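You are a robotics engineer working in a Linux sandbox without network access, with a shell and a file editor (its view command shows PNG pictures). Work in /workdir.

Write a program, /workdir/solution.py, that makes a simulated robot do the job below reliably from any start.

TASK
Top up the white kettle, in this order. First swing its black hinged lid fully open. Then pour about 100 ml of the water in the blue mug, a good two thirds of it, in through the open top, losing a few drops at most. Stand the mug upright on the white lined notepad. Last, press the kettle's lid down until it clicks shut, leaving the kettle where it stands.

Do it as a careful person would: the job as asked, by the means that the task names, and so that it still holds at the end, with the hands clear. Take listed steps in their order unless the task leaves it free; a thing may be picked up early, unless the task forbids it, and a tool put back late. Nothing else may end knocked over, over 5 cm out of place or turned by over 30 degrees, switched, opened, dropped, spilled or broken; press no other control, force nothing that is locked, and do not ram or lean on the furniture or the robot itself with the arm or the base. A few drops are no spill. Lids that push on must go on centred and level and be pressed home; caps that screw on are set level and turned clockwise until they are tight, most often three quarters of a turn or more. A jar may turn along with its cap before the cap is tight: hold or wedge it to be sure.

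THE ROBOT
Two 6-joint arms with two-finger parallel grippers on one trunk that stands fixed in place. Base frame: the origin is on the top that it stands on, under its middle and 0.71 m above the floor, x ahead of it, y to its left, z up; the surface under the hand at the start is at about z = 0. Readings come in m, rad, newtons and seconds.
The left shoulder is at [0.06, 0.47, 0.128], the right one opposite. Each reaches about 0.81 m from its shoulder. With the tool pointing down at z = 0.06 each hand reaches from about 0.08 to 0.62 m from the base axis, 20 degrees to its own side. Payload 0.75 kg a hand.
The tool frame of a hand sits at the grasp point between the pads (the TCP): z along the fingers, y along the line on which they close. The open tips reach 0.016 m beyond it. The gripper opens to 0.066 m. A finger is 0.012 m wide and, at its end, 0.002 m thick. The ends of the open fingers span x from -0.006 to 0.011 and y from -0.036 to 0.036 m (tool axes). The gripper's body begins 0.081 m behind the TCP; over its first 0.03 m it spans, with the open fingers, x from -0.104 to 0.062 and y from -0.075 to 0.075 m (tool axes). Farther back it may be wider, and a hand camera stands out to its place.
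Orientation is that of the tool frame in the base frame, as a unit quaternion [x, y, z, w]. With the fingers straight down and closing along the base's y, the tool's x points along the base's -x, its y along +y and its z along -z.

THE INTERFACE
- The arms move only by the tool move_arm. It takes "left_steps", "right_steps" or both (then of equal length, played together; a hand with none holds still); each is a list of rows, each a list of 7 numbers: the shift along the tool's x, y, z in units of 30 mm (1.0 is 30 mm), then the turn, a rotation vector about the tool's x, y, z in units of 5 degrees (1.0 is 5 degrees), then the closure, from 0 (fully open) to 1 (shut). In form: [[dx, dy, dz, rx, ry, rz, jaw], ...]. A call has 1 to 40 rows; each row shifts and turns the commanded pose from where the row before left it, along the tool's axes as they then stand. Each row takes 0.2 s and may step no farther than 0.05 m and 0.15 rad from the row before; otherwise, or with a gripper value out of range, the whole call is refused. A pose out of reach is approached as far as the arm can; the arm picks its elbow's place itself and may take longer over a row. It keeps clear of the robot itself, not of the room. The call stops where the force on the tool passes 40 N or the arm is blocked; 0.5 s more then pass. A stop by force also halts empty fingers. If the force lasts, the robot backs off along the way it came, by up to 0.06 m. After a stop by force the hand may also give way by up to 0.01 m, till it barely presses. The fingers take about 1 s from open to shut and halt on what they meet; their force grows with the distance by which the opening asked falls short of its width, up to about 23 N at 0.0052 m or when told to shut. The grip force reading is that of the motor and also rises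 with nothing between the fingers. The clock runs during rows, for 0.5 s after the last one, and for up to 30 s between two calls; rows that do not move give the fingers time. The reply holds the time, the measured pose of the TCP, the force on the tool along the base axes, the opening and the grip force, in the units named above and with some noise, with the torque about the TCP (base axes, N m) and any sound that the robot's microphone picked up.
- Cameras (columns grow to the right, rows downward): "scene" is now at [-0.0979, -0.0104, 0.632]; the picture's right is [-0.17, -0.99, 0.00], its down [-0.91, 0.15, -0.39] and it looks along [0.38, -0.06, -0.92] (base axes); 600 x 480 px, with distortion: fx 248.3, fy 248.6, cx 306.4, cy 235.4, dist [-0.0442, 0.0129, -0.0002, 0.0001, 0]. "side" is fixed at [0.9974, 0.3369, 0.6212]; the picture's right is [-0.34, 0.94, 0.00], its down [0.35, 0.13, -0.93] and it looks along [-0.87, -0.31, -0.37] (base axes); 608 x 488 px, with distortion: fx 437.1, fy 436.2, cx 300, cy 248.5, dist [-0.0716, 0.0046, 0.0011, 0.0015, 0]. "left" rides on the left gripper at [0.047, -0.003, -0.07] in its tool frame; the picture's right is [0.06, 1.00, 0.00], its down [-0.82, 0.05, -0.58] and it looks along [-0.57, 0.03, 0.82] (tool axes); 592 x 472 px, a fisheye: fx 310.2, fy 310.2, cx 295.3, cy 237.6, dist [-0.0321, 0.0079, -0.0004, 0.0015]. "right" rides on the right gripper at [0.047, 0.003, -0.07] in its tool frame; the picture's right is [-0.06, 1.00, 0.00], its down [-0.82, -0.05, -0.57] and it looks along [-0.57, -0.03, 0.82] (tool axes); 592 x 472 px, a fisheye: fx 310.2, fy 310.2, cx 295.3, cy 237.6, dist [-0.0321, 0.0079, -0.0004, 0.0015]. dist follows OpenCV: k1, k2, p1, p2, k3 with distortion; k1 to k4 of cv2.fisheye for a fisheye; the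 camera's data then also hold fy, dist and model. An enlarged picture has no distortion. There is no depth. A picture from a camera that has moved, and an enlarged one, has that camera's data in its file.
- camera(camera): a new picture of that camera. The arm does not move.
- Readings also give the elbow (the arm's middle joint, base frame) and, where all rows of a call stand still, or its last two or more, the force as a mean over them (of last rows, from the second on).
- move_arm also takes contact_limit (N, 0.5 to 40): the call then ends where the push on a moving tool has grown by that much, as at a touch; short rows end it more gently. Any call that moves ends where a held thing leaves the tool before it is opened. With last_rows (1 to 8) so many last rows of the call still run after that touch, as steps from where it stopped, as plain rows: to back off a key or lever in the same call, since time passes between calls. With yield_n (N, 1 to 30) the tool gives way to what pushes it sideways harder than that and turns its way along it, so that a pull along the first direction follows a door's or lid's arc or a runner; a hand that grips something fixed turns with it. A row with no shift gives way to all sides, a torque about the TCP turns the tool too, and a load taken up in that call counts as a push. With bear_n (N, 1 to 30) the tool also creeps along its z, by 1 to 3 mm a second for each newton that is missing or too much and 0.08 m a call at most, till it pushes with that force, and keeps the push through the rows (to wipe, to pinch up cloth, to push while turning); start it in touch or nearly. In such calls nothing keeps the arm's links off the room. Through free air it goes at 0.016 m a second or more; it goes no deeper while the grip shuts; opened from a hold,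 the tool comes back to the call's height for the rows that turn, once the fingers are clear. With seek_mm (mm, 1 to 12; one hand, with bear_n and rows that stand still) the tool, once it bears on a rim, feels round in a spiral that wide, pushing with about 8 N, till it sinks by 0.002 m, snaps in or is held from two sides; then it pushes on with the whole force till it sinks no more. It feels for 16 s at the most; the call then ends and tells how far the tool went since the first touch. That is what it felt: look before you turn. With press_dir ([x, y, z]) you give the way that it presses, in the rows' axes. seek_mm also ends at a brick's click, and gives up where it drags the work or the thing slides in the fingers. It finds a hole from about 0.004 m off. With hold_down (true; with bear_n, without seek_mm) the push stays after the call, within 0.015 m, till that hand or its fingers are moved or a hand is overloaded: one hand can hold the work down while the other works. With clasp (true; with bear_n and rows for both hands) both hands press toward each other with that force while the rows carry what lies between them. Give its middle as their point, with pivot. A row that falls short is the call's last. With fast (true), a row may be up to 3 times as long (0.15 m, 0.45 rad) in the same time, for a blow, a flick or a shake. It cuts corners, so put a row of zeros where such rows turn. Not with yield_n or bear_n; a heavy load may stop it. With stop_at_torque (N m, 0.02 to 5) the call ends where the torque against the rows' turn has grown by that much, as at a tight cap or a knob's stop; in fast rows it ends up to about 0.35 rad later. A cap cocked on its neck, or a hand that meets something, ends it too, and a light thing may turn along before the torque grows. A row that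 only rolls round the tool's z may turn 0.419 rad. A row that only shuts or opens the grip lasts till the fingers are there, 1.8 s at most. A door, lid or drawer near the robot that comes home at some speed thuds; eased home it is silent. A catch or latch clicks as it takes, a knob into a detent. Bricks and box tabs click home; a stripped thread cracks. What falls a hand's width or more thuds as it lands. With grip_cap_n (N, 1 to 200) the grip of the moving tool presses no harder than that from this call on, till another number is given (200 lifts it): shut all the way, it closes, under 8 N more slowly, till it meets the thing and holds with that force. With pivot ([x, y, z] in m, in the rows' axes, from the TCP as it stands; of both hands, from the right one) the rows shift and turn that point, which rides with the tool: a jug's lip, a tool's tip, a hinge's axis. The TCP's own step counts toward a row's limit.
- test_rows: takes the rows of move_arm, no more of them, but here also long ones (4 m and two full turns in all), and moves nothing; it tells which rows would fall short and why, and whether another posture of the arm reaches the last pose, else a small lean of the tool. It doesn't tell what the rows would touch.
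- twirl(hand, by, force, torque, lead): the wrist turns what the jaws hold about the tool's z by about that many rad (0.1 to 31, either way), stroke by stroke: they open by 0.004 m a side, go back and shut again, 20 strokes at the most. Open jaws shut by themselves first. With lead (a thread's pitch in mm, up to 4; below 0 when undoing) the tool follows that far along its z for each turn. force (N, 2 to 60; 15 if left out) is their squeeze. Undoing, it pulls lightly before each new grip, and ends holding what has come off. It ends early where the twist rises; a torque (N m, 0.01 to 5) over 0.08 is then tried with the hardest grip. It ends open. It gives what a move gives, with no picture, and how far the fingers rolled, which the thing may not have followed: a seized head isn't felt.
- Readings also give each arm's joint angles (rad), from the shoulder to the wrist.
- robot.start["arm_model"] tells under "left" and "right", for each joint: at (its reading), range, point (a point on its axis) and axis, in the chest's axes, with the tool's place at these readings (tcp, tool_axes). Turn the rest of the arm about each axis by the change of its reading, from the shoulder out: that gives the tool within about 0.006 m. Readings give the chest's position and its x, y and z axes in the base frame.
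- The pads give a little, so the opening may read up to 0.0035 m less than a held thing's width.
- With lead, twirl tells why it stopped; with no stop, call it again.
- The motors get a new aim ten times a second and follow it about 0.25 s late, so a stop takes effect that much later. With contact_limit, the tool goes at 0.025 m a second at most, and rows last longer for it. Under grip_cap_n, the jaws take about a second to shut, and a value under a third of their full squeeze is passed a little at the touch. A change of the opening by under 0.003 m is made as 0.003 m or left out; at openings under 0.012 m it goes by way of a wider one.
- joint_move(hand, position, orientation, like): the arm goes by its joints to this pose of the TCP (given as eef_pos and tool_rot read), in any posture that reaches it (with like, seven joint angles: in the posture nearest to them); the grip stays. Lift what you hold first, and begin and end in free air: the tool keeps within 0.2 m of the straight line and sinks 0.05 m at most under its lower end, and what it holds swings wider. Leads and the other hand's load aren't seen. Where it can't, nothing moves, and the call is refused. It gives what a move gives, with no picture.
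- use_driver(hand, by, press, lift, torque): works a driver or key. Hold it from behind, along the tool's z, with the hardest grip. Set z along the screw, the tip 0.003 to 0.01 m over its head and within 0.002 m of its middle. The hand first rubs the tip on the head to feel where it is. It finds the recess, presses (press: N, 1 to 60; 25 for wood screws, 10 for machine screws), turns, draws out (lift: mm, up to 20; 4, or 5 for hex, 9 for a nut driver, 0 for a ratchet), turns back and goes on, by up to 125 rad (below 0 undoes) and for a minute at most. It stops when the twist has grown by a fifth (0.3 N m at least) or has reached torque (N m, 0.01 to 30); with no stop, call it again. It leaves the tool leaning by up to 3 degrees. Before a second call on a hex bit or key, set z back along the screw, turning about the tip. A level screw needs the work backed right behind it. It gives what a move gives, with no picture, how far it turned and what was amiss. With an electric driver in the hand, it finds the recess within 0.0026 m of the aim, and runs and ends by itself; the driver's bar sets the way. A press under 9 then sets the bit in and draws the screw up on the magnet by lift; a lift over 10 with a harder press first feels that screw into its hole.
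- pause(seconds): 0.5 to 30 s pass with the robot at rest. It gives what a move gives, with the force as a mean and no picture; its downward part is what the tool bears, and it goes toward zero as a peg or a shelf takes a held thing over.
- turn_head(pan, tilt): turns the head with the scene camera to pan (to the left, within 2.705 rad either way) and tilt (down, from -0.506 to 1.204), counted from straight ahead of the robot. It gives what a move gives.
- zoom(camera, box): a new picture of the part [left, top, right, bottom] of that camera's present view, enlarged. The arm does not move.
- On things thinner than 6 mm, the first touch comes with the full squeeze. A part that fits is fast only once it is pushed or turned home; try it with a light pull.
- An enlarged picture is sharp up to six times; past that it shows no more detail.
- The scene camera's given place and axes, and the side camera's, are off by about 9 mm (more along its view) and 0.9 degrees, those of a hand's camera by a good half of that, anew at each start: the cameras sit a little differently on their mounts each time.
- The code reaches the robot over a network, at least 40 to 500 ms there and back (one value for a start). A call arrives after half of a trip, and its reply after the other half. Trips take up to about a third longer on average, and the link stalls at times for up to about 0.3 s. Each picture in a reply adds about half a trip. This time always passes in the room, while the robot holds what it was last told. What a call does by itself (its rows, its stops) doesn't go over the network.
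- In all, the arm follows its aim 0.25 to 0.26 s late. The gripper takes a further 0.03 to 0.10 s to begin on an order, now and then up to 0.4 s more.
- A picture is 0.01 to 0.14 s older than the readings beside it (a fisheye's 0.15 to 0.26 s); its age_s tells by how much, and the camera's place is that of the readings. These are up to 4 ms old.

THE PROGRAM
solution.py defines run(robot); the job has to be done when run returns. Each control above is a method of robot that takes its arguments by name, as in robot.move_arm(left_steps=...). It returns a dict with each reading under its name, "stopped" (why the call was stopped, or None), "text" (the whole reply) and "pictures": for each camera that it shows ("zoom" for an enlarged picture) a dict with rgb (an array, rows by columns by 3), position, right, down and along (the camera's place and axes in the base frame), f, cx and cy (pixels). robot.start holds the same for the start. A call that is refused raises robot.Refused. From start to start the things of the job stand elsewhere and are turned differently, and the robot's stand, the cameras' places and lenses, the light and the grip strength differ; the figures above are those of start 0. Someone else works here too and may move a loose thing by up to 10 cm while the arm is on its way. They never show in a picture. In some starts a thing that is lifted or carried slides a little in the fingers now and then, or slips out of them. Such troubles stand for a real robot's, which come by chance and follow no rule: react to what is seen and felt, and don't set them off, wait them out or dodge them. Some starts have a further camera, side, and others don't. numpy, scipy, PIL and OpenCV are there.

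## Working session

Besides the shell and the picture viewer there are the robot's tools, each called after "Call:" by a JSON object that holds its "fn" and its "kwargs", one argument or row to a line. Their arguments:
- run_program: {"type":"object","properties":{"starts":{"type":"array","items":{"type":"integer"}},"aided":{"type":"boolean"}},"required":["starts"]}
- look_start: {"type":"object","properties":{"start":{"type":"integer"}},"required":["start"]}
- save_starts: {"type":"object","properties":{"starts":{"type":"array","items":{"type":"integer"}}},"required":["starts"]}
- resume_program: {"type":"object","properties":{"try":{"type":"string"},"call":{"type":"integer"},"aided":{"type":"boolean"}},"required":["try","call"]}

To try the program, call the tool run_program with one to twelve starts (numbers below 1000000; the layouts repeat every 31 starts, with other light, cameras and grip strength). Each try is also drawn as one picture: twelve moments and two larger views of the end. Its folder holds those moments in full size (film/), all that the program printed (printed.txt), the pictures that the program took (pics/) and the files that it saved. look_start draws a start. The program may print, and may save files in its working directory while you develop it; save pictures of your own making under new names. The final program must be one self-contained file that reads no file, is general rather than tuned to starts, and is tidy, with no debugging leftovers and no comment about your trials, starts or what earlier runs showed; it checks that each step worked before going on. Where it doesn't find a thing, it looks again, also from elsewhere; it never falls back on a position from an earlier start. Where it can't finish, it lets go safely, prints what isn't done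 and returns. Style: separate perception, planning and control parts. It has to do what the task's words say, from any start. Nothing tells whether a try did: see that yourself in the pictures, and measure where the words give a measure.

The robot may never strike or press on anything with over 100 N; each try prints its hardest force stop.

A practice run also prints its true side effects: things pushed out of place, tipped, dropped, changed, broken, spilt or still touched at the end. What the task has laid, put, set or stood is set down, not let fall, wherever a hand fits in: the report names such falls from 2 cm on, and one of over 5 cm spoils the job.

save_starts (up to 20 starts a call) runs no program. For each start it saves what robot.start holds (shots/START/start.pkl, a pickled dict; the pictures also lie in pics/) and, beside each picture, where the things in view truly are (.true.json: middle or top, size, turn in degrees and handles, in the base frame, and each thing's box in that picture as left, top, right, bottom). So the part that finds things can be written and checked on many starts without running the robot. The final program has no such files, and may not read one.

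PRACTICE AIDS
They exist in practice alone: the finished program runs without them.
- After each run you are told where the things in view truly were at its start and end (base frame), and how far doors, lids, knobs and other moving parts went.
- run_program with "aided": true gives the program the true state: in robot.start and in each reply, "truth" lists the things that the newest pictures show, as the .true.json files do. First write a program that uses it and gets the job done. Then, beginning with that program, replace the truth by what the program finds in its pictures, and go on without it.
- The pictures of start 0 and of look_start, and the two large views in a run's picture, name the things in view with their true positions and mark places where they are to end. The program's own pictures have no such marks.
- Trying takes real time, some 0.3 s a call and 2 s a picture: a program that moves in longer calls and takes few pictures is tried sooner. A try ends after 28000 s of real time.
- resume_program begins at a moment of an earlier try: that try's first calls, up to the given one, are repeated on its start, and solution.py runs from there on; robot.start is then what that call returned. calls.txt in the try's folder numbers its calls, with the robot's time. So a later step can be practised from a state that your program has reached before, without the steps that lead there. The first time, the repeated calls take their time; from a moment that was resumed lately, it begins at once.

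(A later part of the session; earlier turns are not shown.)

Call:
{"fn": "run_program", "kwargs": {
  "starts": [24,5,23,14,4,28],
  "aided": true
}}

```text
start 24: the program ran to its end; ended at 248 s after 136 calls; force stops 0; side effects: none; picture: runs/044_start24/film.png
truly, at the start (base frame, m): kettle lid middle [0.235, 0.059, 0.199], turned to -0.0 degrees (shut 0.0, open 82.0); mug middle [0.016, -0.202, 0.048], turned -145.0 degrees; kettle middle [0.234, 0.087, 0.098], turned 94.0 degrees; scribble pad middle [0.208, -0.222, 0.005], turned 117.0 degrees; grey twin marker middle [0.324, 0.426, 0.011], turned -88.0 degrees; wooden pen tray middle [0.285, -0.45, 0.012], turned 0.0 degrees; short grey twin marker cap middle [0.26, 0.424, 0.011], turned 92.0 degrees; frosted gel pen middle [0.3, 0.481, 0.004], turned -97.0 degrees; blue gel pen middle [0.29, 0.414, 0.009], turned -89.0 degrees; white gel pen middle [0.286, 0.456, 0.004], turned -90.0 degrees; long grey twin marker cap middle [0.363, 0.427, 0.012], turned -88.0 degrees; black charcoal pencil middle [0.308, 0.441, 0.004], turned -88.0 degrees; red twin marker middle [0.323, 0.432, 0.005], turned -88.0 degrees; white gel pen cap middle [0.34, 0.456, 0.004], turned -90.0 degrees; blue gel pen cap middle [0.35, 0.416, 0.009], turned -89.0 degrees; red gel pen middle [0.293, 0.42, 0.004], turned -88.0 degrees
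truly, at the end (base frame, m): kettle lid middle [0.235, 0.059, 0.199], turned to -0.0 degrees (shut 0.0, open 82.0); mug middle [0.228, -0.223, 0.058], turned -20.0 degrees; kettle middle [0.234, 0.087, 0.098], turned 94.0 degrees; scribble pad middle [0.208, -0.222, 0.005], turned 117.0 degrees; grey twin marker middle [0.324, 0.426, 0.011], turned -88.0 degrees; short grey twin marker cap middle [0.26, 0.424, 0.011], turned 92.0 degrees; long grey twin marker cap middle [0.363, 0.427, 0.012], turned -88.0 degrees; blue gel pen middle [0.29, 0.414, 0.009], turned -89.0 degrees; frosted gel pen middle [0.3, 0.481, 0.004], turned -97.0 degrees; black charcoal pencil middle [0.308, 0.441, 0.004], turned -88.0 degrees; white gel pen middle [0.286, 0.456, 0.004], turned -90.0 degrees; blue gel pen cap middle [0.35, 0.416, 0.009], turned -89.0 degrees; wooden pen tray middle [0.285, -0.45, 0.012], turned 0.0 degrees; red gel pen middle [0.293, 0.42, 0.004], turned -88.0 degrees; dark sketching pencil middle [0.319, 0.409, 0.004], turned -90.0 degrees; black fine liner middle [0.321, 0.401, 0.004], turned -90.0 degrees
truly, parts that move: kettle lid turns from 0 (shut) to 82 (open) degrees: -0 at the start, -0 to 82 on the way, -0 at the end; kettle switch turns from 0 (shut) to 14 (open) degrees: -0 at the start, -0 to -0 on the way, 0 at the end; right table drawer slides from 0 (shut) to 280 (open) mm: 0 at the start, 0 to 0 on the way, 0 at the end
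which 2
pour_water: the mug has slid too far in the fingers
poured about 101 of 137 ml
All steps are done.
clock 245.2 cpu 44.226456316

start 5: the program ran to its end; ended at 238 s after 132 calls; force stops 0; side effects: none; picture: runs/044_start5/film.png
truly, at the start (base frame, m): kettle lid middle [0.343, 0.036, 0.199], turned to -0.0 degrees (shut 0.0, open 82.0); mug middle [0.005, -0.117, 0.048], turned 160.0 degrees; kettle middle [0.315, 0.042, 0.098], turned 170.0 degrees; scribble pad middle [0.217, -0.314, 0.005], turned -14.0 degrees; long double marker cap middle [0.302, 0.483, 0.006], turned 81.0 degrees; thick black marker middle [0.332, 0.503, 0.008], turned -97.0 degrees; broad pen nib middle [0.276, 0.466, 0.004], turned to 0.0 degrees (shut 0.0, open 2.0); grey twin-tip pen middle [0.337, 0.456, 0.004], turned -100.0 degrees; peach gel pen middle [0.346, 0.465, 0.005], turned -99.0 degrees; black sign pen middle [0.357, 0.439, 0.005], turned -99.0 degrees; black double marker middle [0.367, 0.472, 0.005], turned -99.0 degrees; black brush pen middle [0.373, 0.484, 0.005], turned -98.0 degrees; olive gel pen middle [0.333, 0.529, 0.004], turned -94.0 degrees; wooden pen tray middle [0.285, -0.55, 0.012], turned 0.0 degrees; frosted gel pen middle [0.3, 0.381, 0.004], turned -97.0 degrees; grey rollerball pen middle [0.334, 0.565, 0.005], turned -92.0 degrees
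truly, at the end (base frame, m): kettle lid middle [0.341, 0.037, 0.199], turned to -0.0 degrees (shut 0.0, open 82.0); mug middle [0.229, -0.302, 0.058], turned 39.0 degrees; kettle middle [0.314, 0.043, 0.098], turned 169.0 degrees; scribble pad middle [0.217, -0.314, 0.005], turned -14.0 degrees; thick black marker middle [0.332, 0.503, 0.008], turned -97.0 degrees; long double marker cap middle [0.302, 0.483, 0.006], turned 81.0 degrees; grey twin-tip pen middle [0.337, 0.456, 0.004], turned -100.0 degrees; peach gel pen middle [0.346, 0.465, 0.005], turned -99.0 degrees; black double marker middle [0.367, 0.472, 0.005], turned -99.0 degrees; black sign pen middle [0.357, 0.439, 0.005], turned -99.0 degrees; black brush pen middle [0.373, 0.484, 0.005], turned -98.0 degrees; olive gel pen middle [0.333, 0.529, 0.004], turned -94.0 degrees; wooden pen tray middle [0.285, -0.55, 0.012], turned 0.0 degrees; grey rollerball pen middle [0.334, 0.565, 0.005], turned -92.0 degrees; aqua click pen middle [0.399, 0.506, 0.005], turned -104.0 degrees; frosted gel pen middle [0.3, 0.381, 0.004], turned -97.0 degrees
truly, parts that move: kettle lid turns from 0 (shut) to 82 (open) degrees: -0 at the start, -0 to 82 on the way, -0 at the end; broad pen nib turns from 0 (shut) to 2 (open) degrees: 0 at the start, 0 to 0 on the way, 0 at the end; kettle switch turns from 0 (shut) to 14 (open) degrees: -0 at the start, -0 to -0 on the way, 0 at the end; right table drawer slides from 0 (shut) to 280 (open) mm: 0 at the start, 0 to 0 on the way, 0 at the end
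which 2
pour_water: the mug has slid too far in the fingers
poured about 104 of 137 ml
All steps are done.
clock 236.3 cpu 41.953370085

start 23: the program ran to its end; ended at 200 s after 130 calls; force stops 0; side effects: none; picture: runs/044_start23/film.png
truly, at the start (base frame, m): kettle lid middle [0.229, 0.049, 0.199], turned to -0.0 degrees (shut 0.0, open 82.0); mug middle [0.052, -0.217, 0.048], turned 105.0 degrees; kettle middle [0.257, 0.043, 0.098], turned -10.0 degrees; scribble pad middle [0.204, -0.175, 0.005], turned -92.0 degrees; grey twin marker middle [0.324, 0.426, 0.011], turned -88.0 degrees; wooden pen tray middle [0.285, -0.45, 0.012], turned 0.0 degrees; short grey twin marker cap middle [0.26, 0.424, 0.011], turned 92.0 degrees; frosted gel pen middle [0.3, 0.481, 0.004], turned -97.0 degrees; blue gel pen middle [0.29, 0.414, 0.009], turned -89.0 degrees; white gel pen middle [0.286, 0.456, 0.004], turned -90.0 degrees; long grey twin marker cap middle [0.363, 0.427, 0.012], turned -88.0 degrees; black charcoal pencil middle [0.308, 0.441, 0.004], turned -88.0 degrees; red twin marker middle [0.323, 0.432, 0.005], turned -88.0 degrees; white gel pen cap middle [0.34, 0.456, 0.004], turned -90.0 degrees; blue gel pen cap middle [0.35, 0.416, 0.009], turned -89.0 degrees; red gel pen middle [0.293, 0.42, 0.004], turned -88.0 degrees
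truly, at the end (base frame, m): kettle lid middle [0.231, 0.048, 0.199], turned to -0.0 degrees (shut 0.0, open 82.0); mug middle [0.203, -0.159, 0.058], turned 100.0 degrees; kettle middle [0.258, 0.043, 0.098], turned -10.0 degrees; scribble pad middle [0.204, -0.175, 0.005], turned -92.0 degrees; grey twin marker middle [0.324, 0.426, 0.011], turned -88.0 degrees; wooden pen tray middle [0.285, -0.45, 0.012], turned 0.0 degrees; short grey twin marker cap middle [0.26, 0.424, 0.011], turned 92.0 degrees; frosted gel pen middle [0.3, 0.481, 0.004], turned -97.0 degrees; blue gel pen middle [0.29, 0.414, 0.009], turned -89.0 degrees; white gel pen middle [0.286, 0.456, 0.004], turned -90.0 degrees; long grey twin marker cap middle [0.363, 0.427, 0.012], turned -88.0 degrees; black charcoal pencil middle [0.308, 0.441, 0.004], turned -88.0 degrees; red twin marker middle [0.323, 0.432, 0.005], turned -88.0 degrees; white gel pen cap middle [0.34, 0.456, 0.004], turned -90.0 degrees; blue gel pen cap middle [0.35, 0.416, 0.009], turned -89.0 degrees; red gel pen middle [0.293, 0.42, 0.004], turned -88.0 degrees
truly, parts that move: kettle lid turns from 0 (shut) to 82 (open) degrees: -0 at the start, -0 to 82 on the way, -0 at the end; kettle switch turns from 0 (shut) to 14 (open) degrees: -0 at the start, -0 to -0 on the way, 0 at the end; right table drawer slides from 0 (shut) to 280 (open) mm: 0 at the start, 0 to 0 on the way, 0 at the end
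which 2
pour_water: the mug has slid too far in the fingers
poured about 101 of 136 ml
All steps are done.
clock 198.9 cpu 42.959966236

start 14: the program ran to its end; ended at 377 s after 186 calls; force stops 0; side effects: none; picture: runs/044_start14/film.png
truly, at the start (base frame, m): kettle lid middle [0.392, 0.072, 0.199], turned to -0.0 degrees (shut 0.0, open 82.0); mug middle [0.032, -0.156, 0.048], turned 92.0 degrees; kettle middle [0.365, 0.065, 0.098], turned -164.0 degrees; scribble pad middle [0.243, -0.255, 0.005], turned -72.0 degrees; grey twin marker middle [0.324, 0.426, 0.011], turned -88.0 degrees; wooden pen tray middle [0.285, -0.45, 0.012], turned 0.0 degrees; short grey twin marker cap middle [0.26, 0.424, 0.011], turned 92.0 degrees; frosted gel pen middle [0.3, 0.481, 0.004], turned -97.0 degrees; blue gel pen middle [0.29, 0.414, 0.009], turned -89.0 degrees; white gel pen middle [0.286, 0.456, 0.004], turned -90.0 degrees; long grey twin marker cap middle [0.363, 0.427, 0.012], turned -88.0 degrees; black charcoal pencil middle [0.308, 0.441, 0.004], turned -88.0 degrees; red twin marker middle [0.323, 0.432, 0.005], turned -88.0 degrees; white gel pen cap middle [0.34, 0.456, 0.004], turned -90.0 degrees; blue gel pen cap middle [0.35, 0.416, 0.009], turned -89.0 degrees; red gel pen middle [0.293, 0.42, 0.004], turned -88.0 degrees
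truly, at the end (base frame, m): kettle lid middle [0.391, 0.072, 0.199], turned to -0.0 degrees (shut 0.0, open 82.0); mug middle [0.221, -0.246, 0.058], turned 164.0 degrees; kettle middle [0.364, 0.065, 0.098], turned -165.0 degrees; scribble pad middle [0.243, -0.255, 0.005], turned -72.0 degrees; grey twin marker middle [0.324, 0.426, 0.011], turned -88.0 degrees; short grey twin marker cap middle [0.26, 0.424, 0.011], turned 92.0 degrees; blue gel pen middle [0.29, 0.414, 0.009], turned -89.0 degrees; frosted gel pen middle [0.3, 0.481, 0.004], turned -97.0 degrees; white gel pen middle [0.286, 0.456, 0.004], turned -90.0 degrees; long grey twin marker cap middle [0.363, 0.427, 0.012], turned -88.0 degrees; wooden pen tray middle [0.285, -0.45, 0.012], turned 0.0 degrees; black charcoal pencil middle [0.308, 0.441, 0.004], turned -88.0 degrees; white gel pen cap middle [0.34, 0.456, 0.004], turned -90.0 degrees; blue gel pen cap middle [0.35, 0.416, 0.009], turned -89.0 degrees; red gel pen middle [0.293, 0.42, 0.004], turned -88.0 degrees; dark sketching pencil middle [0.319, 0.409, 0.004], turned -90.0 degrees
truly, parts that move: kettle lid turns from 0 (shut) to 82 (open) degrees: -0 at the start, -0 to 82 on the way, -0 at the end; kettle switch turns from 0 (shut) to 14 (open) degrees: -0 at the start, -0 to -0 on the way, 0 at the end; right table drawer slides from 0 (shut) to 280 (open) mm: 0 at the start, 0 to 0 on the way, 0 at the end
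which 2
pour_water: the mug has slid too far in the fingers
poured about 104 of 136 ml
All steps are done.
clock 373.2 cpu 57.58871989

start 4: the program ran to its end; ended at 214 s after 114 calls; force stops 0; side effects: mug tipped; mug is still touched; something was spilt; picture: runs/044_start4/film.png
truly, at the start (base frame, m): kettle lid middle [0.231, 0.014, 0.199], turned to -0.0 degrees (shut 0.0, open 82.0); mug middle [0.018, -0.126, 0.048], turned 91.0 degrees; kettle middle [0.254, -0.002, 0.098], turned -36.0 degrees; scribble pad middle [0.225, -0.301, 0.005], turned 5.0 degrees; grey twin marker middle [0.324, 0.426, 0.011], turned -88.0 degrees; wooden pen tray middle [0.285, -0.45, 0.012], turned 0.0 degrees; short grey twin marker cap middle [0.26, 0.424, 0.011], turned 92.0 degrees; blue gel pen middle [0.29, 0.414, 0.009], turned -89.0 degrees; frosted gel pen middle [0.3, 0.481, 0.004], turned -97.0 degrees; long grey twin marker cap middle [0.363, 0.427, 0.012], turned -88.0 degrees; white gel pen middle [0.286, 0.456, 0.004], turned -90.0 degrees; black charcoal pencil middle [0.308, 0.441, 0.004], turned -88.0 degrees; red twin marker middle [0.323, 0.432, 0.005], turned -88.0 degrees; white gel pen cap middle [0.34, 0.456, 0.004], turned -90.0 degrees; blue gel pen cap middle [0.35, 0.416, 0.009], turned -89.0 degrees; red gel pen middle [0.293, 0.42, 0.004], turned -88.0 degrees
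truly, at the end (base frame, m): kettle lid middle [0.272, -0.015, 0.256], turned to 82.0 degrees (shut 0.0, open 82.0); mug middle [0.058, -0.051, 0.056], turned -173.0 degrees; kettle middle [0.254, -0.003, 0.098], turned -36.0 degrees; scribble pad middle [0.225, -0.301, 0.005], turned 5.0 degrees; grey twin marker middle [0.324, 0.426, 0.011], turned -88.0 degrees; short grey twin marker cap middle [0.26, 0.424, 0.011], turned 92.0 degrees; blue gel pen middle [0.29, 0.414, 0.009], turned -89.0 degrees; frosted gel pen middle [0.3, 0.481, 0.004], turned -97.0 degrees; long grey twin marker cap middle [0.363, 0.427, 0.012], turned -88.0 degrees; white gel pen middle [0.286, 0.456, 0.004], turned -90.0 degrees; black charcoal pencil middle [0.308, 0.441, 0.004], turned -88.0 degrees; red twin marker middle [0.323, 0.432, 0.005], turned -88.0 degrees; white gel pen cap middle [0.34, 0.456, 0.004], turned -90.0 degrees; blue gel pen cap middle [0.35, 0.416, 0.009], turned -89.0 degrees; wooden pen tray middle [0.285, -0.45, 0.012], turned 0.0 degrees; red gel pen middle [0.293, 0.42, 0.004], turned -88.0 degrees
truly, parts that move: kettle lid turns from 0 (shut) to 82 (open) degrees: -0 at the start, -0 to 82 on the way, 82 at the end; kettle switch turns from 0 (shut) to 14 (open) degrees: -0 at the start, -0 to -0 on the way, 0 at the end; right table drawer slides from 0 (shut) to 280 (open) mm: 0 at the start, 0 to 0 on the way, 0 at the end
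which 3
pour_water: the mug has slid too far in the fingers
pour_water: the mug is not to be made out in the fingers
pour_water: the right arm was stopped: stopped in row 17 (right hand): the held thing left the tool; the commanded pose is now the measured one
pour_water: the mug is not to be seen
pour_water: the mug is not to be seen
Not done: pour the water, stand the mug on the pad, shut the lid, check the work
The mug slipped out of the fingers on the way, so water may have been spilt.
clock 213.4 cpu 74.581102623

start 28: the program ran to its end; ended at 385 s after 190 calls; force stops 0; side effects: none; picture: runs/044_start28/film.png
truly, at the start (base frame, m): kettle lid middle [0.239, 0.084, 0.199], turned to -0.0 degrees (shut 0.0, open 82.0); mug middle [0.15, -0.154, 0.048], turned 5.0 degrees; kettle middle [0.211, 0.083, 0.098], turned -176.0 degrees; scribble pad middle [0.416, -0.241, 0.005], turned 114.0 degrees; grey twin marker middle [0.324, 0.426, 0.011], turned -88.0 degrees; wooden pen tray middle [0.285, -0.45, 0.012], turned 0.0 degrees; short grey twin marker cap middle [0.26, 0.424, 0.011], turned 92.0 degrees; frosted gel pen middle [0.3, 0.481, 0.004], turned -97.0 degrees; blue gel pen middle [0.29, 0.414, 0.009], turned -89.0 degrees; white gel pen middle [0.286, 0.456, 0.004], turned -90.0 degrees; long grey twin marker cap middle [0.363, 0.427, 0.012], turned -88.0 degrees; black charcoal pencil middle [0.308, 0.441, 0.004], turned -88.0 degrees; red twin marker middle [0.323, 0.432, 0.005], turned -88.0 degrees; white gel pen cap middle [0.34, 0.456, 0.004], turned -90.0 degrees; blue gel pen cap middle [0.35, 0.416, 0.009], turned -89.0 degrees; red gel pen middle [0.293, 0.42, 0.004], turned -88.0 degrees
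truly, at the end (base frame, m): kettle lid middle [0.237, 0.084, 0.199], turned to -0.0 degrees (shut 0.0, open 82.0); mug middle [0.408, -0.251, 0.058], turned -121.0 degrees; kettle middle [0.209, 0.082, 0.098], turned -175.0 degrees; scribble pad middle [0.416, -0.241, 0.005], turned 114.0 degrees; grey twin marker middle [0.324, 0.426, 0.011], turned -88.0 degrees; short grey twin marker cap middle [0.26, 0.424, 0.011], turned 92.0 degrees; blue gel pen middle [0.29, 0.414, 0.009], turned -89.0 degrees; frosted gel pen middle [0.3, 0.481, 0.004], turned -97.0 degrees; long grey twin marker cap middle [0.363, 0.427, 0.012], turned -88.0 degrees; white gel pen middle [0.286, 0.456, 0.004], turned -90.0 degrees; black charcoal pencil middle [0.308, 0.441, 0.004], turned -88.0 degrees; blue gel pen cap middle [0.35, 0.416, 0.009], turned -89.0 degrees; red gel pen middle [0.293, 0.42, 0.004], turned -88.0 degrees; dark sketching pencil middle [0.319, 0.409, 0.004], turned -90.0 degrees; black fine liner middle [0.321, 0.401, 0.004], turned -90.0 degrees; wooden pen tray middle [0.285, -0.45, 0.012], turned 0.0 degrees
truly, parts that move: kettle lid turns from 0 (shut) to 82 (open) degrees: -0 at the start, -0 to 81.9 on the way, -0 at the end; kettle switch turns from 0 (shut) to 14 (open) degrees: -0 at the start, -0 to -0 on the way, 0 at the end; right table drawer slides from 0 (shut) to 280 (open) mm: 0 at the start, 0 to 0 on the way, 0 at the end
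which 2
pour_water: the mug has slid too far in the fingers
poured about 102 of 135 ml
All steps are done.
clock 381.8 cpu 60.005920156
```

```bash
cd /workdir && sed -n '/== take_mug/,$p' runs/044_start4/log.txt | cut -c1-200; ls runs/044_start4/pics | grep png | tr '\n' ' '
```

```text
== take_mug @31 right  cpu 20
    33 mv r 0.03  [-0.7 -0.4 -0.2 -0.   0.2  0.1]
  34 t67 right mug ok 0.96 n113 h1.0 err [-4.6 -7.9 -0.5] tilt 0.0/0
    35 mv r 0.03  [ 0.4 -0.6  0.8 -0.1 -0.2 -0.2]
  36 t71 right mug ok 0.98 n175 h1.0 err [-4.6 -7.6 -0.5] tilt 0.0/0
    37 mv r 0.01  [-0.3  0.7  0.   0.   0.3 -0.2]
  38 t73 right mug ok 0.98 n171 h1.0 err [-4.8 -7.6 -0.5] tilt 0.0/0
    39 mv r 0.01  [ 0.1 -0.4  0.   0.2  0.1  0.4]
    40 mv r 0.01  [ 0.9  0.  -0.1 -0.3 -0.2  0.4]
    fingers right (0,) 0.0038
  42 t78 right mug ok 1.00 n70 h1.0 err [-4.4 -7.8 -0.6] tilt 0.4/0 grip r35.6 z68.1 lean0.4
== gauge @42 right  cpu 25
  43 t78 right mug ok 1.00 n70 h1.0 err [-4.4 -7.8 -0.7] tilt 0.4/0 grip r35.6 z68.2 lean0.4
    water_seen 136.42243427417043
== tip @43 right lip 67 askew -30 way 270 0.0 0.02 to 78.9 cpu 25
== carry_mug @43 right  cpu 25
    44 mv r 0.01  [ 0.7 -0.2 -0.8 -0.1 -0.2 -0. ]
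  45 t81 right mug ok 0.99 n71 h1.0 err [-4.9 -7.3  0.5] tilt 0.4/0 grip r35.6 z68.1 lean0.4
  holds_well 1 0.75 True 
    46 mv r 0.016  [-1.5 -0.3  0.8  0.1  0.2 -0.1]
  47 t83 right mug ok 0.99 n70 h1.0 err [-4.5 -7.4  0.4] tilt 0.2/0 grip r35.6 z68.0 lean0.5
  holds_well 2 0.75 True 
    48 mv r 0.016  [ 0.1  0.2 -0.2  0.1 -0.2  0. ]
  49 t91 scene kettle ok 0.67 n51 h0.92 err [-7. -4.  0.] tilt 0.0/0 yaw 0.9 lid 82.0 at [0.254, -0.003] -36.0
    lid_angle_seen None
  50 t91 right mug ok 0.94 n65 h1.0 err [-4.1 -6.8 -0.1] tilt 48.5/49 grip r35.6 z67.9 lean0.5
  holds_well 3 0.5 True FAKED POOR
== free_hands @50   cpu 27
== set_down @50 right  cpu 27
== carry_mug @50 right  cpu 27
    51 mv r 0.016  [ 0.1 -0.1  1.2  0.1 -0.1 -0.4]
  52 t101 right mug ok 0.99 n68 h1.0 err [-3.3 -5.5  0.5] tilt 0.3/0 grip r35.6 z67.8 lean0.4
    53 mv r 0.01  [-0.   0.7  1.3  0.   0.2  0.3]
    54 mv r 0.004  [ 0.3 -0.5 -0.7  0.3  0.1 -0.3]
    55 mv r 0.004 T [-0.2  0.4 -0.5 -0.3 -0.3  0.3]
    56 mv r 0.004 T [-0.2  0.7  0.2 -0.4 -0.1  0.3]
    57 mv r 0.004 T [-0.1  1.8  3.1 -0.1 -0.1 -0.3]
    58 mv r 0.004 T [-0.1  3.3  5.9  0.4 -0.1 -0.2]
  59 t109 right mug ok 0.86 n62 h1.0 err [-4.6 -4.9 -2.8] tilt 0.4/3 grip r35.7 z68.6 lean0.8
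    fingers right (0.04,) 0.04
    61 mv r 0.01  [-0.5  0.5  0.1 -0.  -0.2  0.3]
  62 t115 right mug ok 0.96 n175 h1.0 err [-4.2 -4.3 -0.5] tilt 0.0/0
pour_water: the mug has slid too far in the fingers
== take_stock @62   cpu 28
  63 t115 scene kettle ok 0.74 n99 h0.86 err [-7.4 -2.6  0. ] tilt 0.0/0 yaw 0.9 lid 82.0 at [0.254, -0.003] -36.0
  64 t115 scene mug ok 0.92 n61 h1.0 err [-4.3 -3.1 -0.5] tilt 0.0/0
  65 t115 scene pad ok 1.00 n40 h1.0 err [-1.8 -3.3  0. ] tilt 0.0/0
== pour_water @66   cpu 29
== open_lid @66   cpu 29
  67 t115 scene pad ok 1.00 n40 h1.0 err [-1.9 -3.3  0. ] tilt 0.0/0
    68 mv r 0.03  [ 0.3  0.2  0.9  0.2 -0.2 -0.1]
  69 t125 right kettle ok 0.92 n123 h1.0 err [-7.8 -3.6  0. ] tilt 0.0/0 yaw 0.9 lid 82.0 at [0.254, -0.003] -36.0
== take_mug @69 right  cpu 33
    71 mv r 0.03  [-1.   0.6  1.   0.1  0.1 -0.2]
  72 t134 right mug ok 0.97 n73 h0.93 err [-5.7 -4.2 -0.5] tilt 0.0/0
    73 mv r 0.03  [-0.  -0.3 -0.2 -0.1 -0.2  0. ]
  74 t138 right mug ok 0.96 n176 h1.0 err [-4.8 -3.6 -0.5] tilt 0.0/0
    75 mv r 0.01  [0.2 0.4 0.8 0.1 0.1 0. ]
  76 t140 right mug ok 0.97 n169 h1.0 err [-4.8 -3.7 -0.5] tilt 0.0/0
    77 mv r 0.01  [-0.3  0.  -0.   0.1  0.1  0.2]
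    78 mv r 0.01  [-0.5  0.1 -0.3 -0.   0.  -0.2]
    fingers right (0,) 0.0038
  80 t145 right mug ok 1.00 n70 h1.0 err [-4.1 -3.6 -0.9] tilt 0.5/0 grip r35.7 z68.6 lean0.4
== gauge @80 right  cpu 37
  81 t145 right mug ok 0.99 n68 h1.0 err [-4.1 -3.6 -0.8] tilt 0.5/0 grip r35.6 z68.5 lean0.4
    water_seen 133.82028981748863
== tip @81 right lip 67 askew -30 way 270 0.0 0.02 to 79.5 cpu 37
== carry_mug @81 right  cpu 37
    82 mv r 0.01  [ 0.5  0.  -0.5 -0.1 -0.1  0.1]
  83 t148 right mug ok 0.99 n69 h1.0 err [-3.8 -4.   0.1] tilt 0.1/0 grip r35.5 z68.2 lean0.3
  holds_well 4 0.75 True 
    84 mv r 0.016  [-0.9  2.   1.1  0.3  0.3  0.2]
  85 t151 right mug NO 0.28 n29 h1.0 err [-3.8 -3.7 29.1] tilt 0.4/3 grip r35.5 z68.2 lean0.3
  85 t151 right mug NO 0.33 n37 h1.0 err [-3.8 -3.7 29.1] tilt 0.4/3 grip r35.5 z68.2 lean0.3
  85 t151 right mug NO 0.27 n30 h1.0 err [-3.8 -3.7 29.1] tilt 0.4/3 grip r35.5 z68.2 lean0.3
  85 t151 right mug NO 0.25 n27 h1.0 err [-3.8 -3.7 29.1] tilt 0.4/3 grip r35.5 z68.2 lean0.3
pour_water: the mug is not to be made out in the fingers
== take_stock @85   cpu 40
  86 t151 scene kettle ok 0.73 n97 h0.86 err [-7.8 -3.6  0. ] tilt 0.0/0 yaw 0.9 lid 82.0 at [0.254, -0.003] -36.0
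  87 t151 scene pad ok 1.00 n45 h1.0 err [-2.  -3.5  0. ] tilt 0.0/0
== pour_water @88   cpu 40
== open_lid @88   cpu 40
== gauge @88 right  cpu 40
  89 t151 right mug ok 0.95 n122 h1.0 err [-3.9 -3.3  0.2] tilt 2.4/2 grip r36.1 z95.5 lean1.9
    water_seen 131.0236968918174
== tip @89 right lip 63 askew -30 way 270 0.012 0.02 to 80.3 cpu 41
== carry_mug @89 right  cpu 41
     ! 90 stopped in row 17 (right hand): the held thing left the tool; the commanded pose is now the measured one
pour_water: the right arm was stopped: stopped in row 17 (right hand): the held thing left the tool; the commanded pose is now the measured one
== take_stock @90   cpu 42
    91 mv r 0.01  [ 0.3  0.5 -6.8 -0.8  0.1  0.1]
  92 t162 scene kettle ok 0.77 n81 h1.0 err [-7.8 -3.6  0. ] tilt 0.0/0 yaw 0.9 lid 82.0 at [0.254, -0.003] -36.0
  93 t162 scene mug NO 0.49 n18 h1.0 err [  2.1 -68.3  -8.5] tilt 0.0/46
    95 mv r 0.03  [-0.4  0.9  2.6 -0.5 -0.2  0.2]
pour_water: the mug is not to be seen
== take_stock @103   cpu 58
  104 t191 scene kettle ok 0.69 n92 h0.86 err [-7.8 -3.6  0. ] tilt 0.0/0 yaw 0.9 lid 82.0 at [0.254, -0.003] -36.0
  105 t191 scene mug NO 0.02 n3 h0.0 err [  2.1 -68.3  -8.5] tilt 0.0/47
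pour_water: the mug is not to be seen
== let_go @114   cpu 75
== free_hands @114   cpu 75
Not done: pour the water, stand the mug on the pad, shut the lid, check the work
The mug slipped out of the fingers on the way, so water may have been spilt.
clock 213.4 cpu 74.581102623
000_left.png 000_right.png 000_scene.png 000_side.png 002_scene.png 003_zoom.png 006_scene.png 007_zoom.png 009_scene.png 010_zoom.png 011_scene.png 013_right.png 016_right.png 018_right.png 020_right.png 030_right.png 031_zoom.png 032_zoom.png 036_right.png 037_scene.png 039_right.png 042_right.png 044_right.png 049_right.png 050_right.png 052_right.png 055_right.png 058_zoom.png 059_right.png 062_right.png 070_right.png 074_right.png 075_zoom.png 076_zoom.png 077_zoom.png 078_scene.png 079_zoom.png 082_right.png 083_scene.png 086_right.png 088_right.png 090_right.png 095_right.png 096_right.png 098_right.png 101_right.png 102_zoom.png 103_zoom.png 104_scene.png 105_right.png 109_zoom.png 110_zoom.png 111_scene.png 115_scene.png 117_scene.png 119_scene.png 121_scene.png 122_zoom.png 123_zoom.png 124_scene.png 126_scene.png 128_scene.png 130_scene.png 132_scene.png 
```

View /workdir/runs/044_start4/film.png

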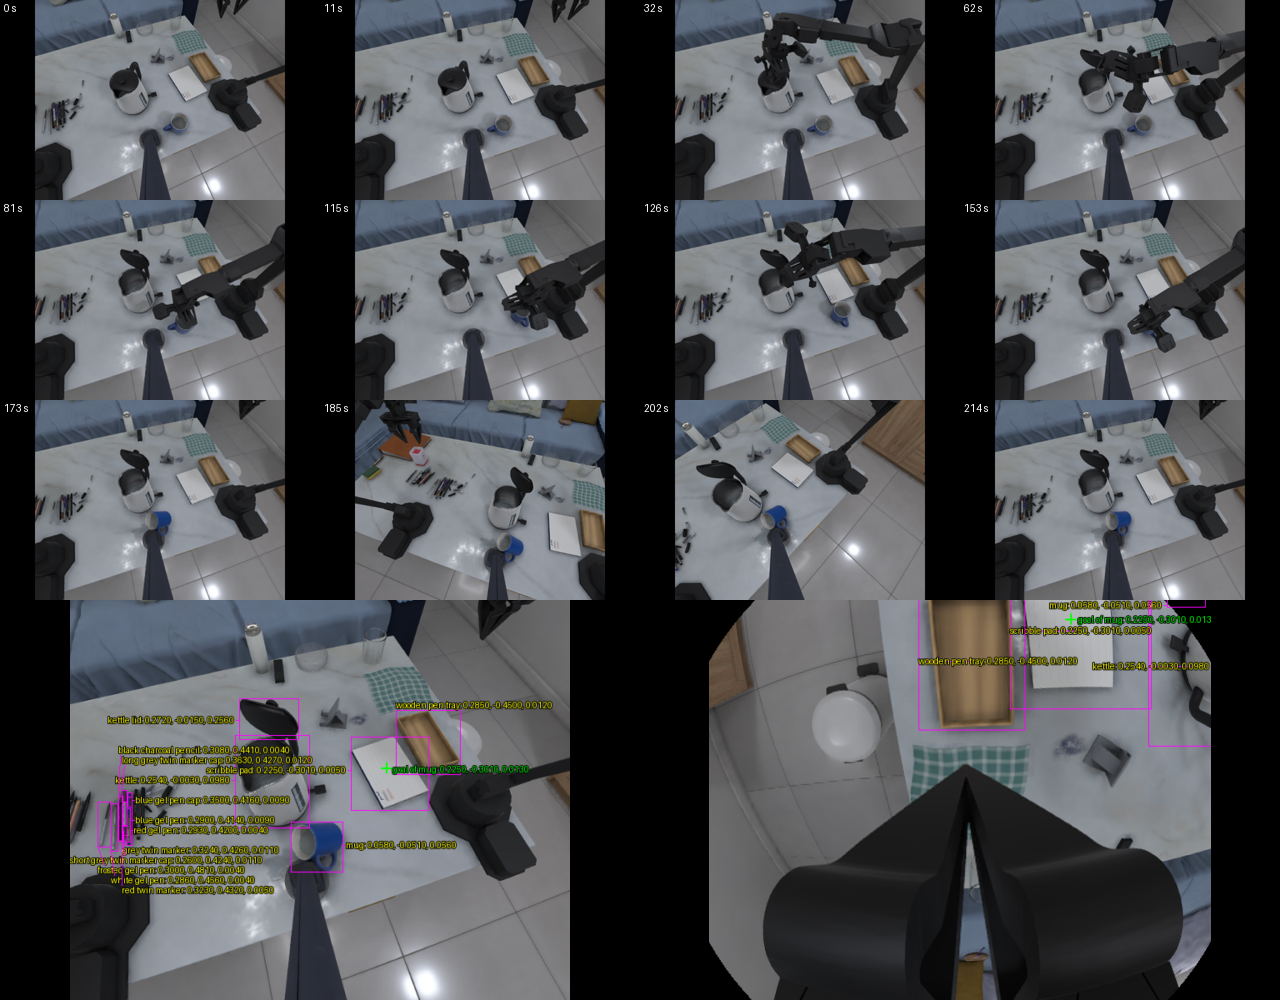

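```bash
cd /workdir && sed -n '/^class Fit/,$p' src/c_camera.py | head -150; grep -n "^def \|^class " src/c_camera.py src/c_outlines.py
```

```text
class Fit:
    """A fitted pose with its covariance. Of the edge points in sight, hits tells which lie on true edges."""

    def __init__(self, where, doubt, hits, handle):
        self.pose, self.doubt = where, doubt
        self.count, self.share = hits.sum(), hits.sum() / max(len(hits), 1)
        self.handle_share = hits[handle].mean() if handle.sum() >= 8 else 1.0
        self.good = self.count >= 15 and self.share >= max(0.6, 0.9 - 0.01 * self.count) and self.handle_share >= 0.4


def fit_shape(view, shape, guess, doubt):
    """Finds a shape's outline near a guess."""
    fits = [pull_in(view, shape, where, guess, doubt) for where in (guess, search(view, shape, guess, doubt))]
    return max(fits, key=lambda fit: fit.count * fit.share)


def pull_in(view, shape, where, guess, doubt):
    """Pulls a shape's outline from a pose onto the picture's edges."""
    sureness = np.linalg.inv(doubt)
    for span in (8, 6, 4, 3, 3):
        edges = edges_for(view, shape, where)
        pixel, across, found, valid = locate_edges(view, edges, where, span)
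        moved = view.project(carry(nudged(where, np.eye(6) * 1e-5), edges.point))
        slope = ((moved - pixel) * across).sum(-1).T / 1e-5
        step, off = np.zeros(6), difference(guess, where)
        for scale in np.array([1.0, 0.6, 0.4, 0.3, 0.3]) * span:
            weight = 0.3 * valid / (1 + ((found - slope @ step) / scale) ** 2) ** 2
            normal = (slope.T * weight) @ slope + sureness
            step = np.linalg.solve(normal, (slope.T * weight) @ found - sureness @ off)
        where = nudged(where, step)
    tolerance = 1.0 + 0.0005 * view.focal[0] / np.linalg.norm(carry(where, edges.point) - view.eye, axis=1)
    hits, shown = valid & (np.abs(found - slope @ step) < tolerance), view.shows(pixel)
    return Fit(where, np.linalg.inv(normal), hits[shown], edges.handle[shown])


def likely_places(view, shape, spots, count=5):
    """The upright poses on these spots at which a shape's outline stands out most, best first."""
    poses = pose(spots[:, None], np.arange(24)[:, None] * 15 * DEG * Z).reshape(-1, 4, 4)
    eyes = carry(inverse(poses), view.eye)
    cells = np.round(eyes[:, :2] / (0.25 * view.eye[2])) @ [1, 1000]
    score = np.zeros(len(poses))
    for cell in np.unique(cells):
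        mine = np.flatnonzero(cells == cell)
        score[mine] = contrast(view, shape(eyes[mine].mean(0)), poses[mine], 0.009, stride=2)
    places = []
    for _ in range(count):
        places.append(poses[np.argmax(score)])
        apart, turned = distance(places[-1], poses)
        score[(apart < 0.04) & (turned < 0.6)] = -1
    return places


src/c_camera.py:8:class View:
src/c_camera.py:82:def sample(image, pixels):
src/c_camera.py:88:class Edges:
src/c_camera.py:132:def edges_for(view, shape, where):
src/c_camera.py:136:def steps_across(view, edges, poses, reach, stride=1):
src/c_camera.py:144:def contrast(view, edges, poses, reach, stride=1):
src/c_camera.py:150:def search(view, shape, guess, doubt, count=600):
src/c_camera.py:168:def locate_edges(view, edges, where, span):
src/c_camera.py:185:class Fit:
src/c_camera.py:195:def fit_shape(view, shape, guess, doubt):
src/c_camera.py:201:def pull_in(view, shape, where, guess, doubt):
src/c_camera.py:220:def likely_places(view, shape, spots, count=5):
src/c_outlines.py:10:def all_round(count):
src/c_outlines.py:14:def hoops(*rings):
src/c_outlines.py:23:def kettle_hulls(lid_angle):
src/c_outlines.py:30:def mirrored(points, gap):
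src/c_outlines.py:35:def finger_shape(gap):
src/c_outlines.py:49:def mug_shape(eye):
src/c_outlines.py:83:def kettle_handle_line():
src/c_outlines.py:92:def kettle_shape(lid_angle, body=True):
src/c_outlines.py:140:def pad_shape(eye):
```

```bash
cd /workdir && sed -n 132,183p src/c_camera.py; sed -n 49,82p src/c_outlines.py; cat exp/t_held.py | head -50; python - <<'E'
from PIL import Image
n=['044_start4/pics/098_right','044_start4/pics/101_right','039_start187/pics/090_left']
W=Image.new('RGB',(592*3,472))
for i,k in enumerate(n): W.paste(Image.open(f'runs/{k}.png').convert('RGB'),(592*i,0))
W.save('view/t.png')
E
```

```text
def edges_for(view, shape, where):
    return shape(carry(inverse(where), view.eye))


def steps_across(view, edges, poses, reach, stride=1):
    """For each pose and edge point: the picture's step across it, from -1 to 1, and whether it is in sight."""
    point, normal, channel = edges.point[::stride], edges.normal[::stride], edges.channel[::stride]
    inner = view.project(carry(poses, point - reach * normal))
    outer = view.project(carry(poses, point + reach * normal))
    return np.tanh(view.values(channel, inner) - view.values(channel, outer)), view.shows(inner) & view.shows(outer)


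def contrast(view, edges, poses, reach, stride=1):
    """How well the picture agrees with the edges at each of the poses, from -1 to 1."""
    step, shown = steps_across(view, edges, poses, reach, stride)
    return (step * shown).mean(-1)


def search(view, shape, guess, doubt, count=600):
    """Random search round a guess for the pose at which a shape's outline stands out most.

    doubt is the covariance of the step from the guess to the truth."""
    rng = np.random.default_rng(0)
    root = np.linalg.cholesky(doubt)
    draws = np.r_[np.zeros((1, 6)), rng.normal(size=(3 * count, 6))]
    for reach in (0.012, 0.009, 0.007, 0.005, 0.004, 0.003, 0.002, 0.0015, 0.001):
        edges = edges_for(view, shape, nudged(guess, root @ draws[0]))
        score = contrast(view, edges, nudged(guess, draws @ root.T), reach) - 0.003 * (draws**2).sum(1)
        elite = draws[np.argsort(-score)[:30]]
        picks = rng.integers(0, len(elite), (3, count))
        scale = root.T @ np.diag((reach * np.repeat([0.4, 8], 3)) ** -2.0) @ root
        jitter = rng.normal(size=(count, 6)) @ np.linalg.inv(np.linalg.cholesky(scale + np.eye(6)))
        draws = np.r_[elite, elite[picks[0] // 2] + 0.5 * (elite[picks[1]] - elite[picks[2]]) + jitter]
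    return nudged(guess, root @ draws[0])


def locate_edges(view, edges, where, span):
    """Looks across each edge point. Returns pixels, unit normals, offsets found and their validity."""
    pixel = view.project(carry(where, edges.point))
    along = unit(view.project(carry(where, edges.point + 1e-4 * edges.tangent)) - pixel)
    across = along[:, ::-1] * [1, -1]
    outward = view.project(carry(where, edges.point + 1e-4 * edges.normal)) - pixel
    across *= np.where((across * outward).sum(1, keepdims=True) < 0, -1, 1)
    offsets = np.arange(-span - 1, span + 1.01, 0.5)
    profile = view.values(edges.channel, pixel + offsets[:, None, None] * across)
    drop, offsets = profile[:-4] - profile[4:], offsets[2:-2]
    best = np.argmax(drop * (1 - 0.6 * (offsets[:, None] / span) ** 2), 0).clip(1, len(offsets) - 2)
    before, peak, after = (drop[best + k, np.arange(len(best))] for k in (-1, 0, 1))
    found = offsets[best] + np.clip(0.25 * (before - after) / np.minimum(before - 2 * peak + after, -1e-6), -0.5, 0.5)
    valid = (peak > 0.15) & view.shows(pixel) & view.shows(pixel + found[:, None] * across)
    return pixel, across, found, valid

def mug_shape(eye):
    edges, near = Edges(eye), bearing(eye)
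    handle, squeeze = between(MUG_HANDLE, 2), np.array([1, HANDLE_SECTION[0] / HANDLE_SECTION[1], 1])

    def beside_handle(points, normals):
        beside = points + 0.001 * normals
        misses = np.cross((handle[:, None] - beside) * squeeze, unit((eye - beside) * squeeze))
        return np.linalg.norm(misses, axis=-1).min(0) > HANDLE_SECTION[0]

    close = np.linalg.norm(eye - MUG_HEIGHT * Z) < 0.14
    rim, outside = all_round(100 if close else 60), radius_of(eye) / (0.0369 + 0.022 * eye[2])
    edges.add_arc(BLUE, 0.0374, MUG_HEIGHT, rim, side=(-1, 0))
    if close:
        far_rim = rim[outside * np.cos(rim - near) < 0.9]
        edges.add_arc(BLUE, 0.0382, MUG_HEIGHT - 0.001, far_rim, tube=0.001, keep=beside_handle)
    if outside > 1.1:
        z = np.linspace(0.012, 0.088, 16)
        for side in (1, -1):
            edges.add(BLUE, z[:, None] * Z, Z, heading(near + side * np.pi / 2), 0.0369 + 0.022 * z, beside_handle)
        front = np.linspace(-0.8, 0.8, 20) * np.arccos(0.037 / radius_of(eye))
        edges.add_arc(BLUE, 0.034, 0.0057, near + front, side=(1, -1), tube=0.003, keep=beside_handle)

    def beside_all(points, normals):
        rays = edges.rays(points, np.arange(-0.12, 0.12, 0.004))
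        beside_body = (radius_of(rays) > 0.041) | (np.abs(rays[..., 2] - 0.0475) > 0.049)
        return beside_handle(points, normals) & beside_body.all(0)

    tangent = np.gradient(handle, axis=0)[2:-2]
    across = unit(np.cross(tangent, (eye - handle[2:-2]) * squeeze)) / squeeze * HANDLE_SECTION[0]
    for side in (across, -across):
        edges.add(BLUE, handle[2:-2] + side, tangent, side, keep=beside_all, handle=True)
    return edges


exec(open('load.py').read())
items=[]
for f in sorted(glob.glob('runs/01[67]*/log.pkl')):
    seen=set()
    for e in pickle.load(open(f,'rb')):
        if e['name']=='mug' and e['cam']!='scene' and e['holder'] and len(seen)<2 and e['n'] not in seen:
            seen.add(e['n'])
            v=View(e['pic']); v.pose=e['pose']; v.hidden=np.unpackbits(e['hidden'])[:v.hidden.size].reshape(v.hidden.shape).astype(np.float32)
            items.append([v,e['fit'],f])
ims=[]
for v,P,n in items:
    f=fit_shape(v,mug_shape,P,np.diag(spread_of(0.001,[1,1,3])**2)); eye=carry(inverse(P),v.eye); print(n,f.count,round(f.share,2),f.handle_share,fmt(difference(P,f.pose)),radius_of(eye).round(4),eye[2].round(3))
    ims.append(draw(v,[(mug_shape,f.pose)],2,text=n))
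grid([ims[i] for i in (0,2,-2,-3)],2,800)
```

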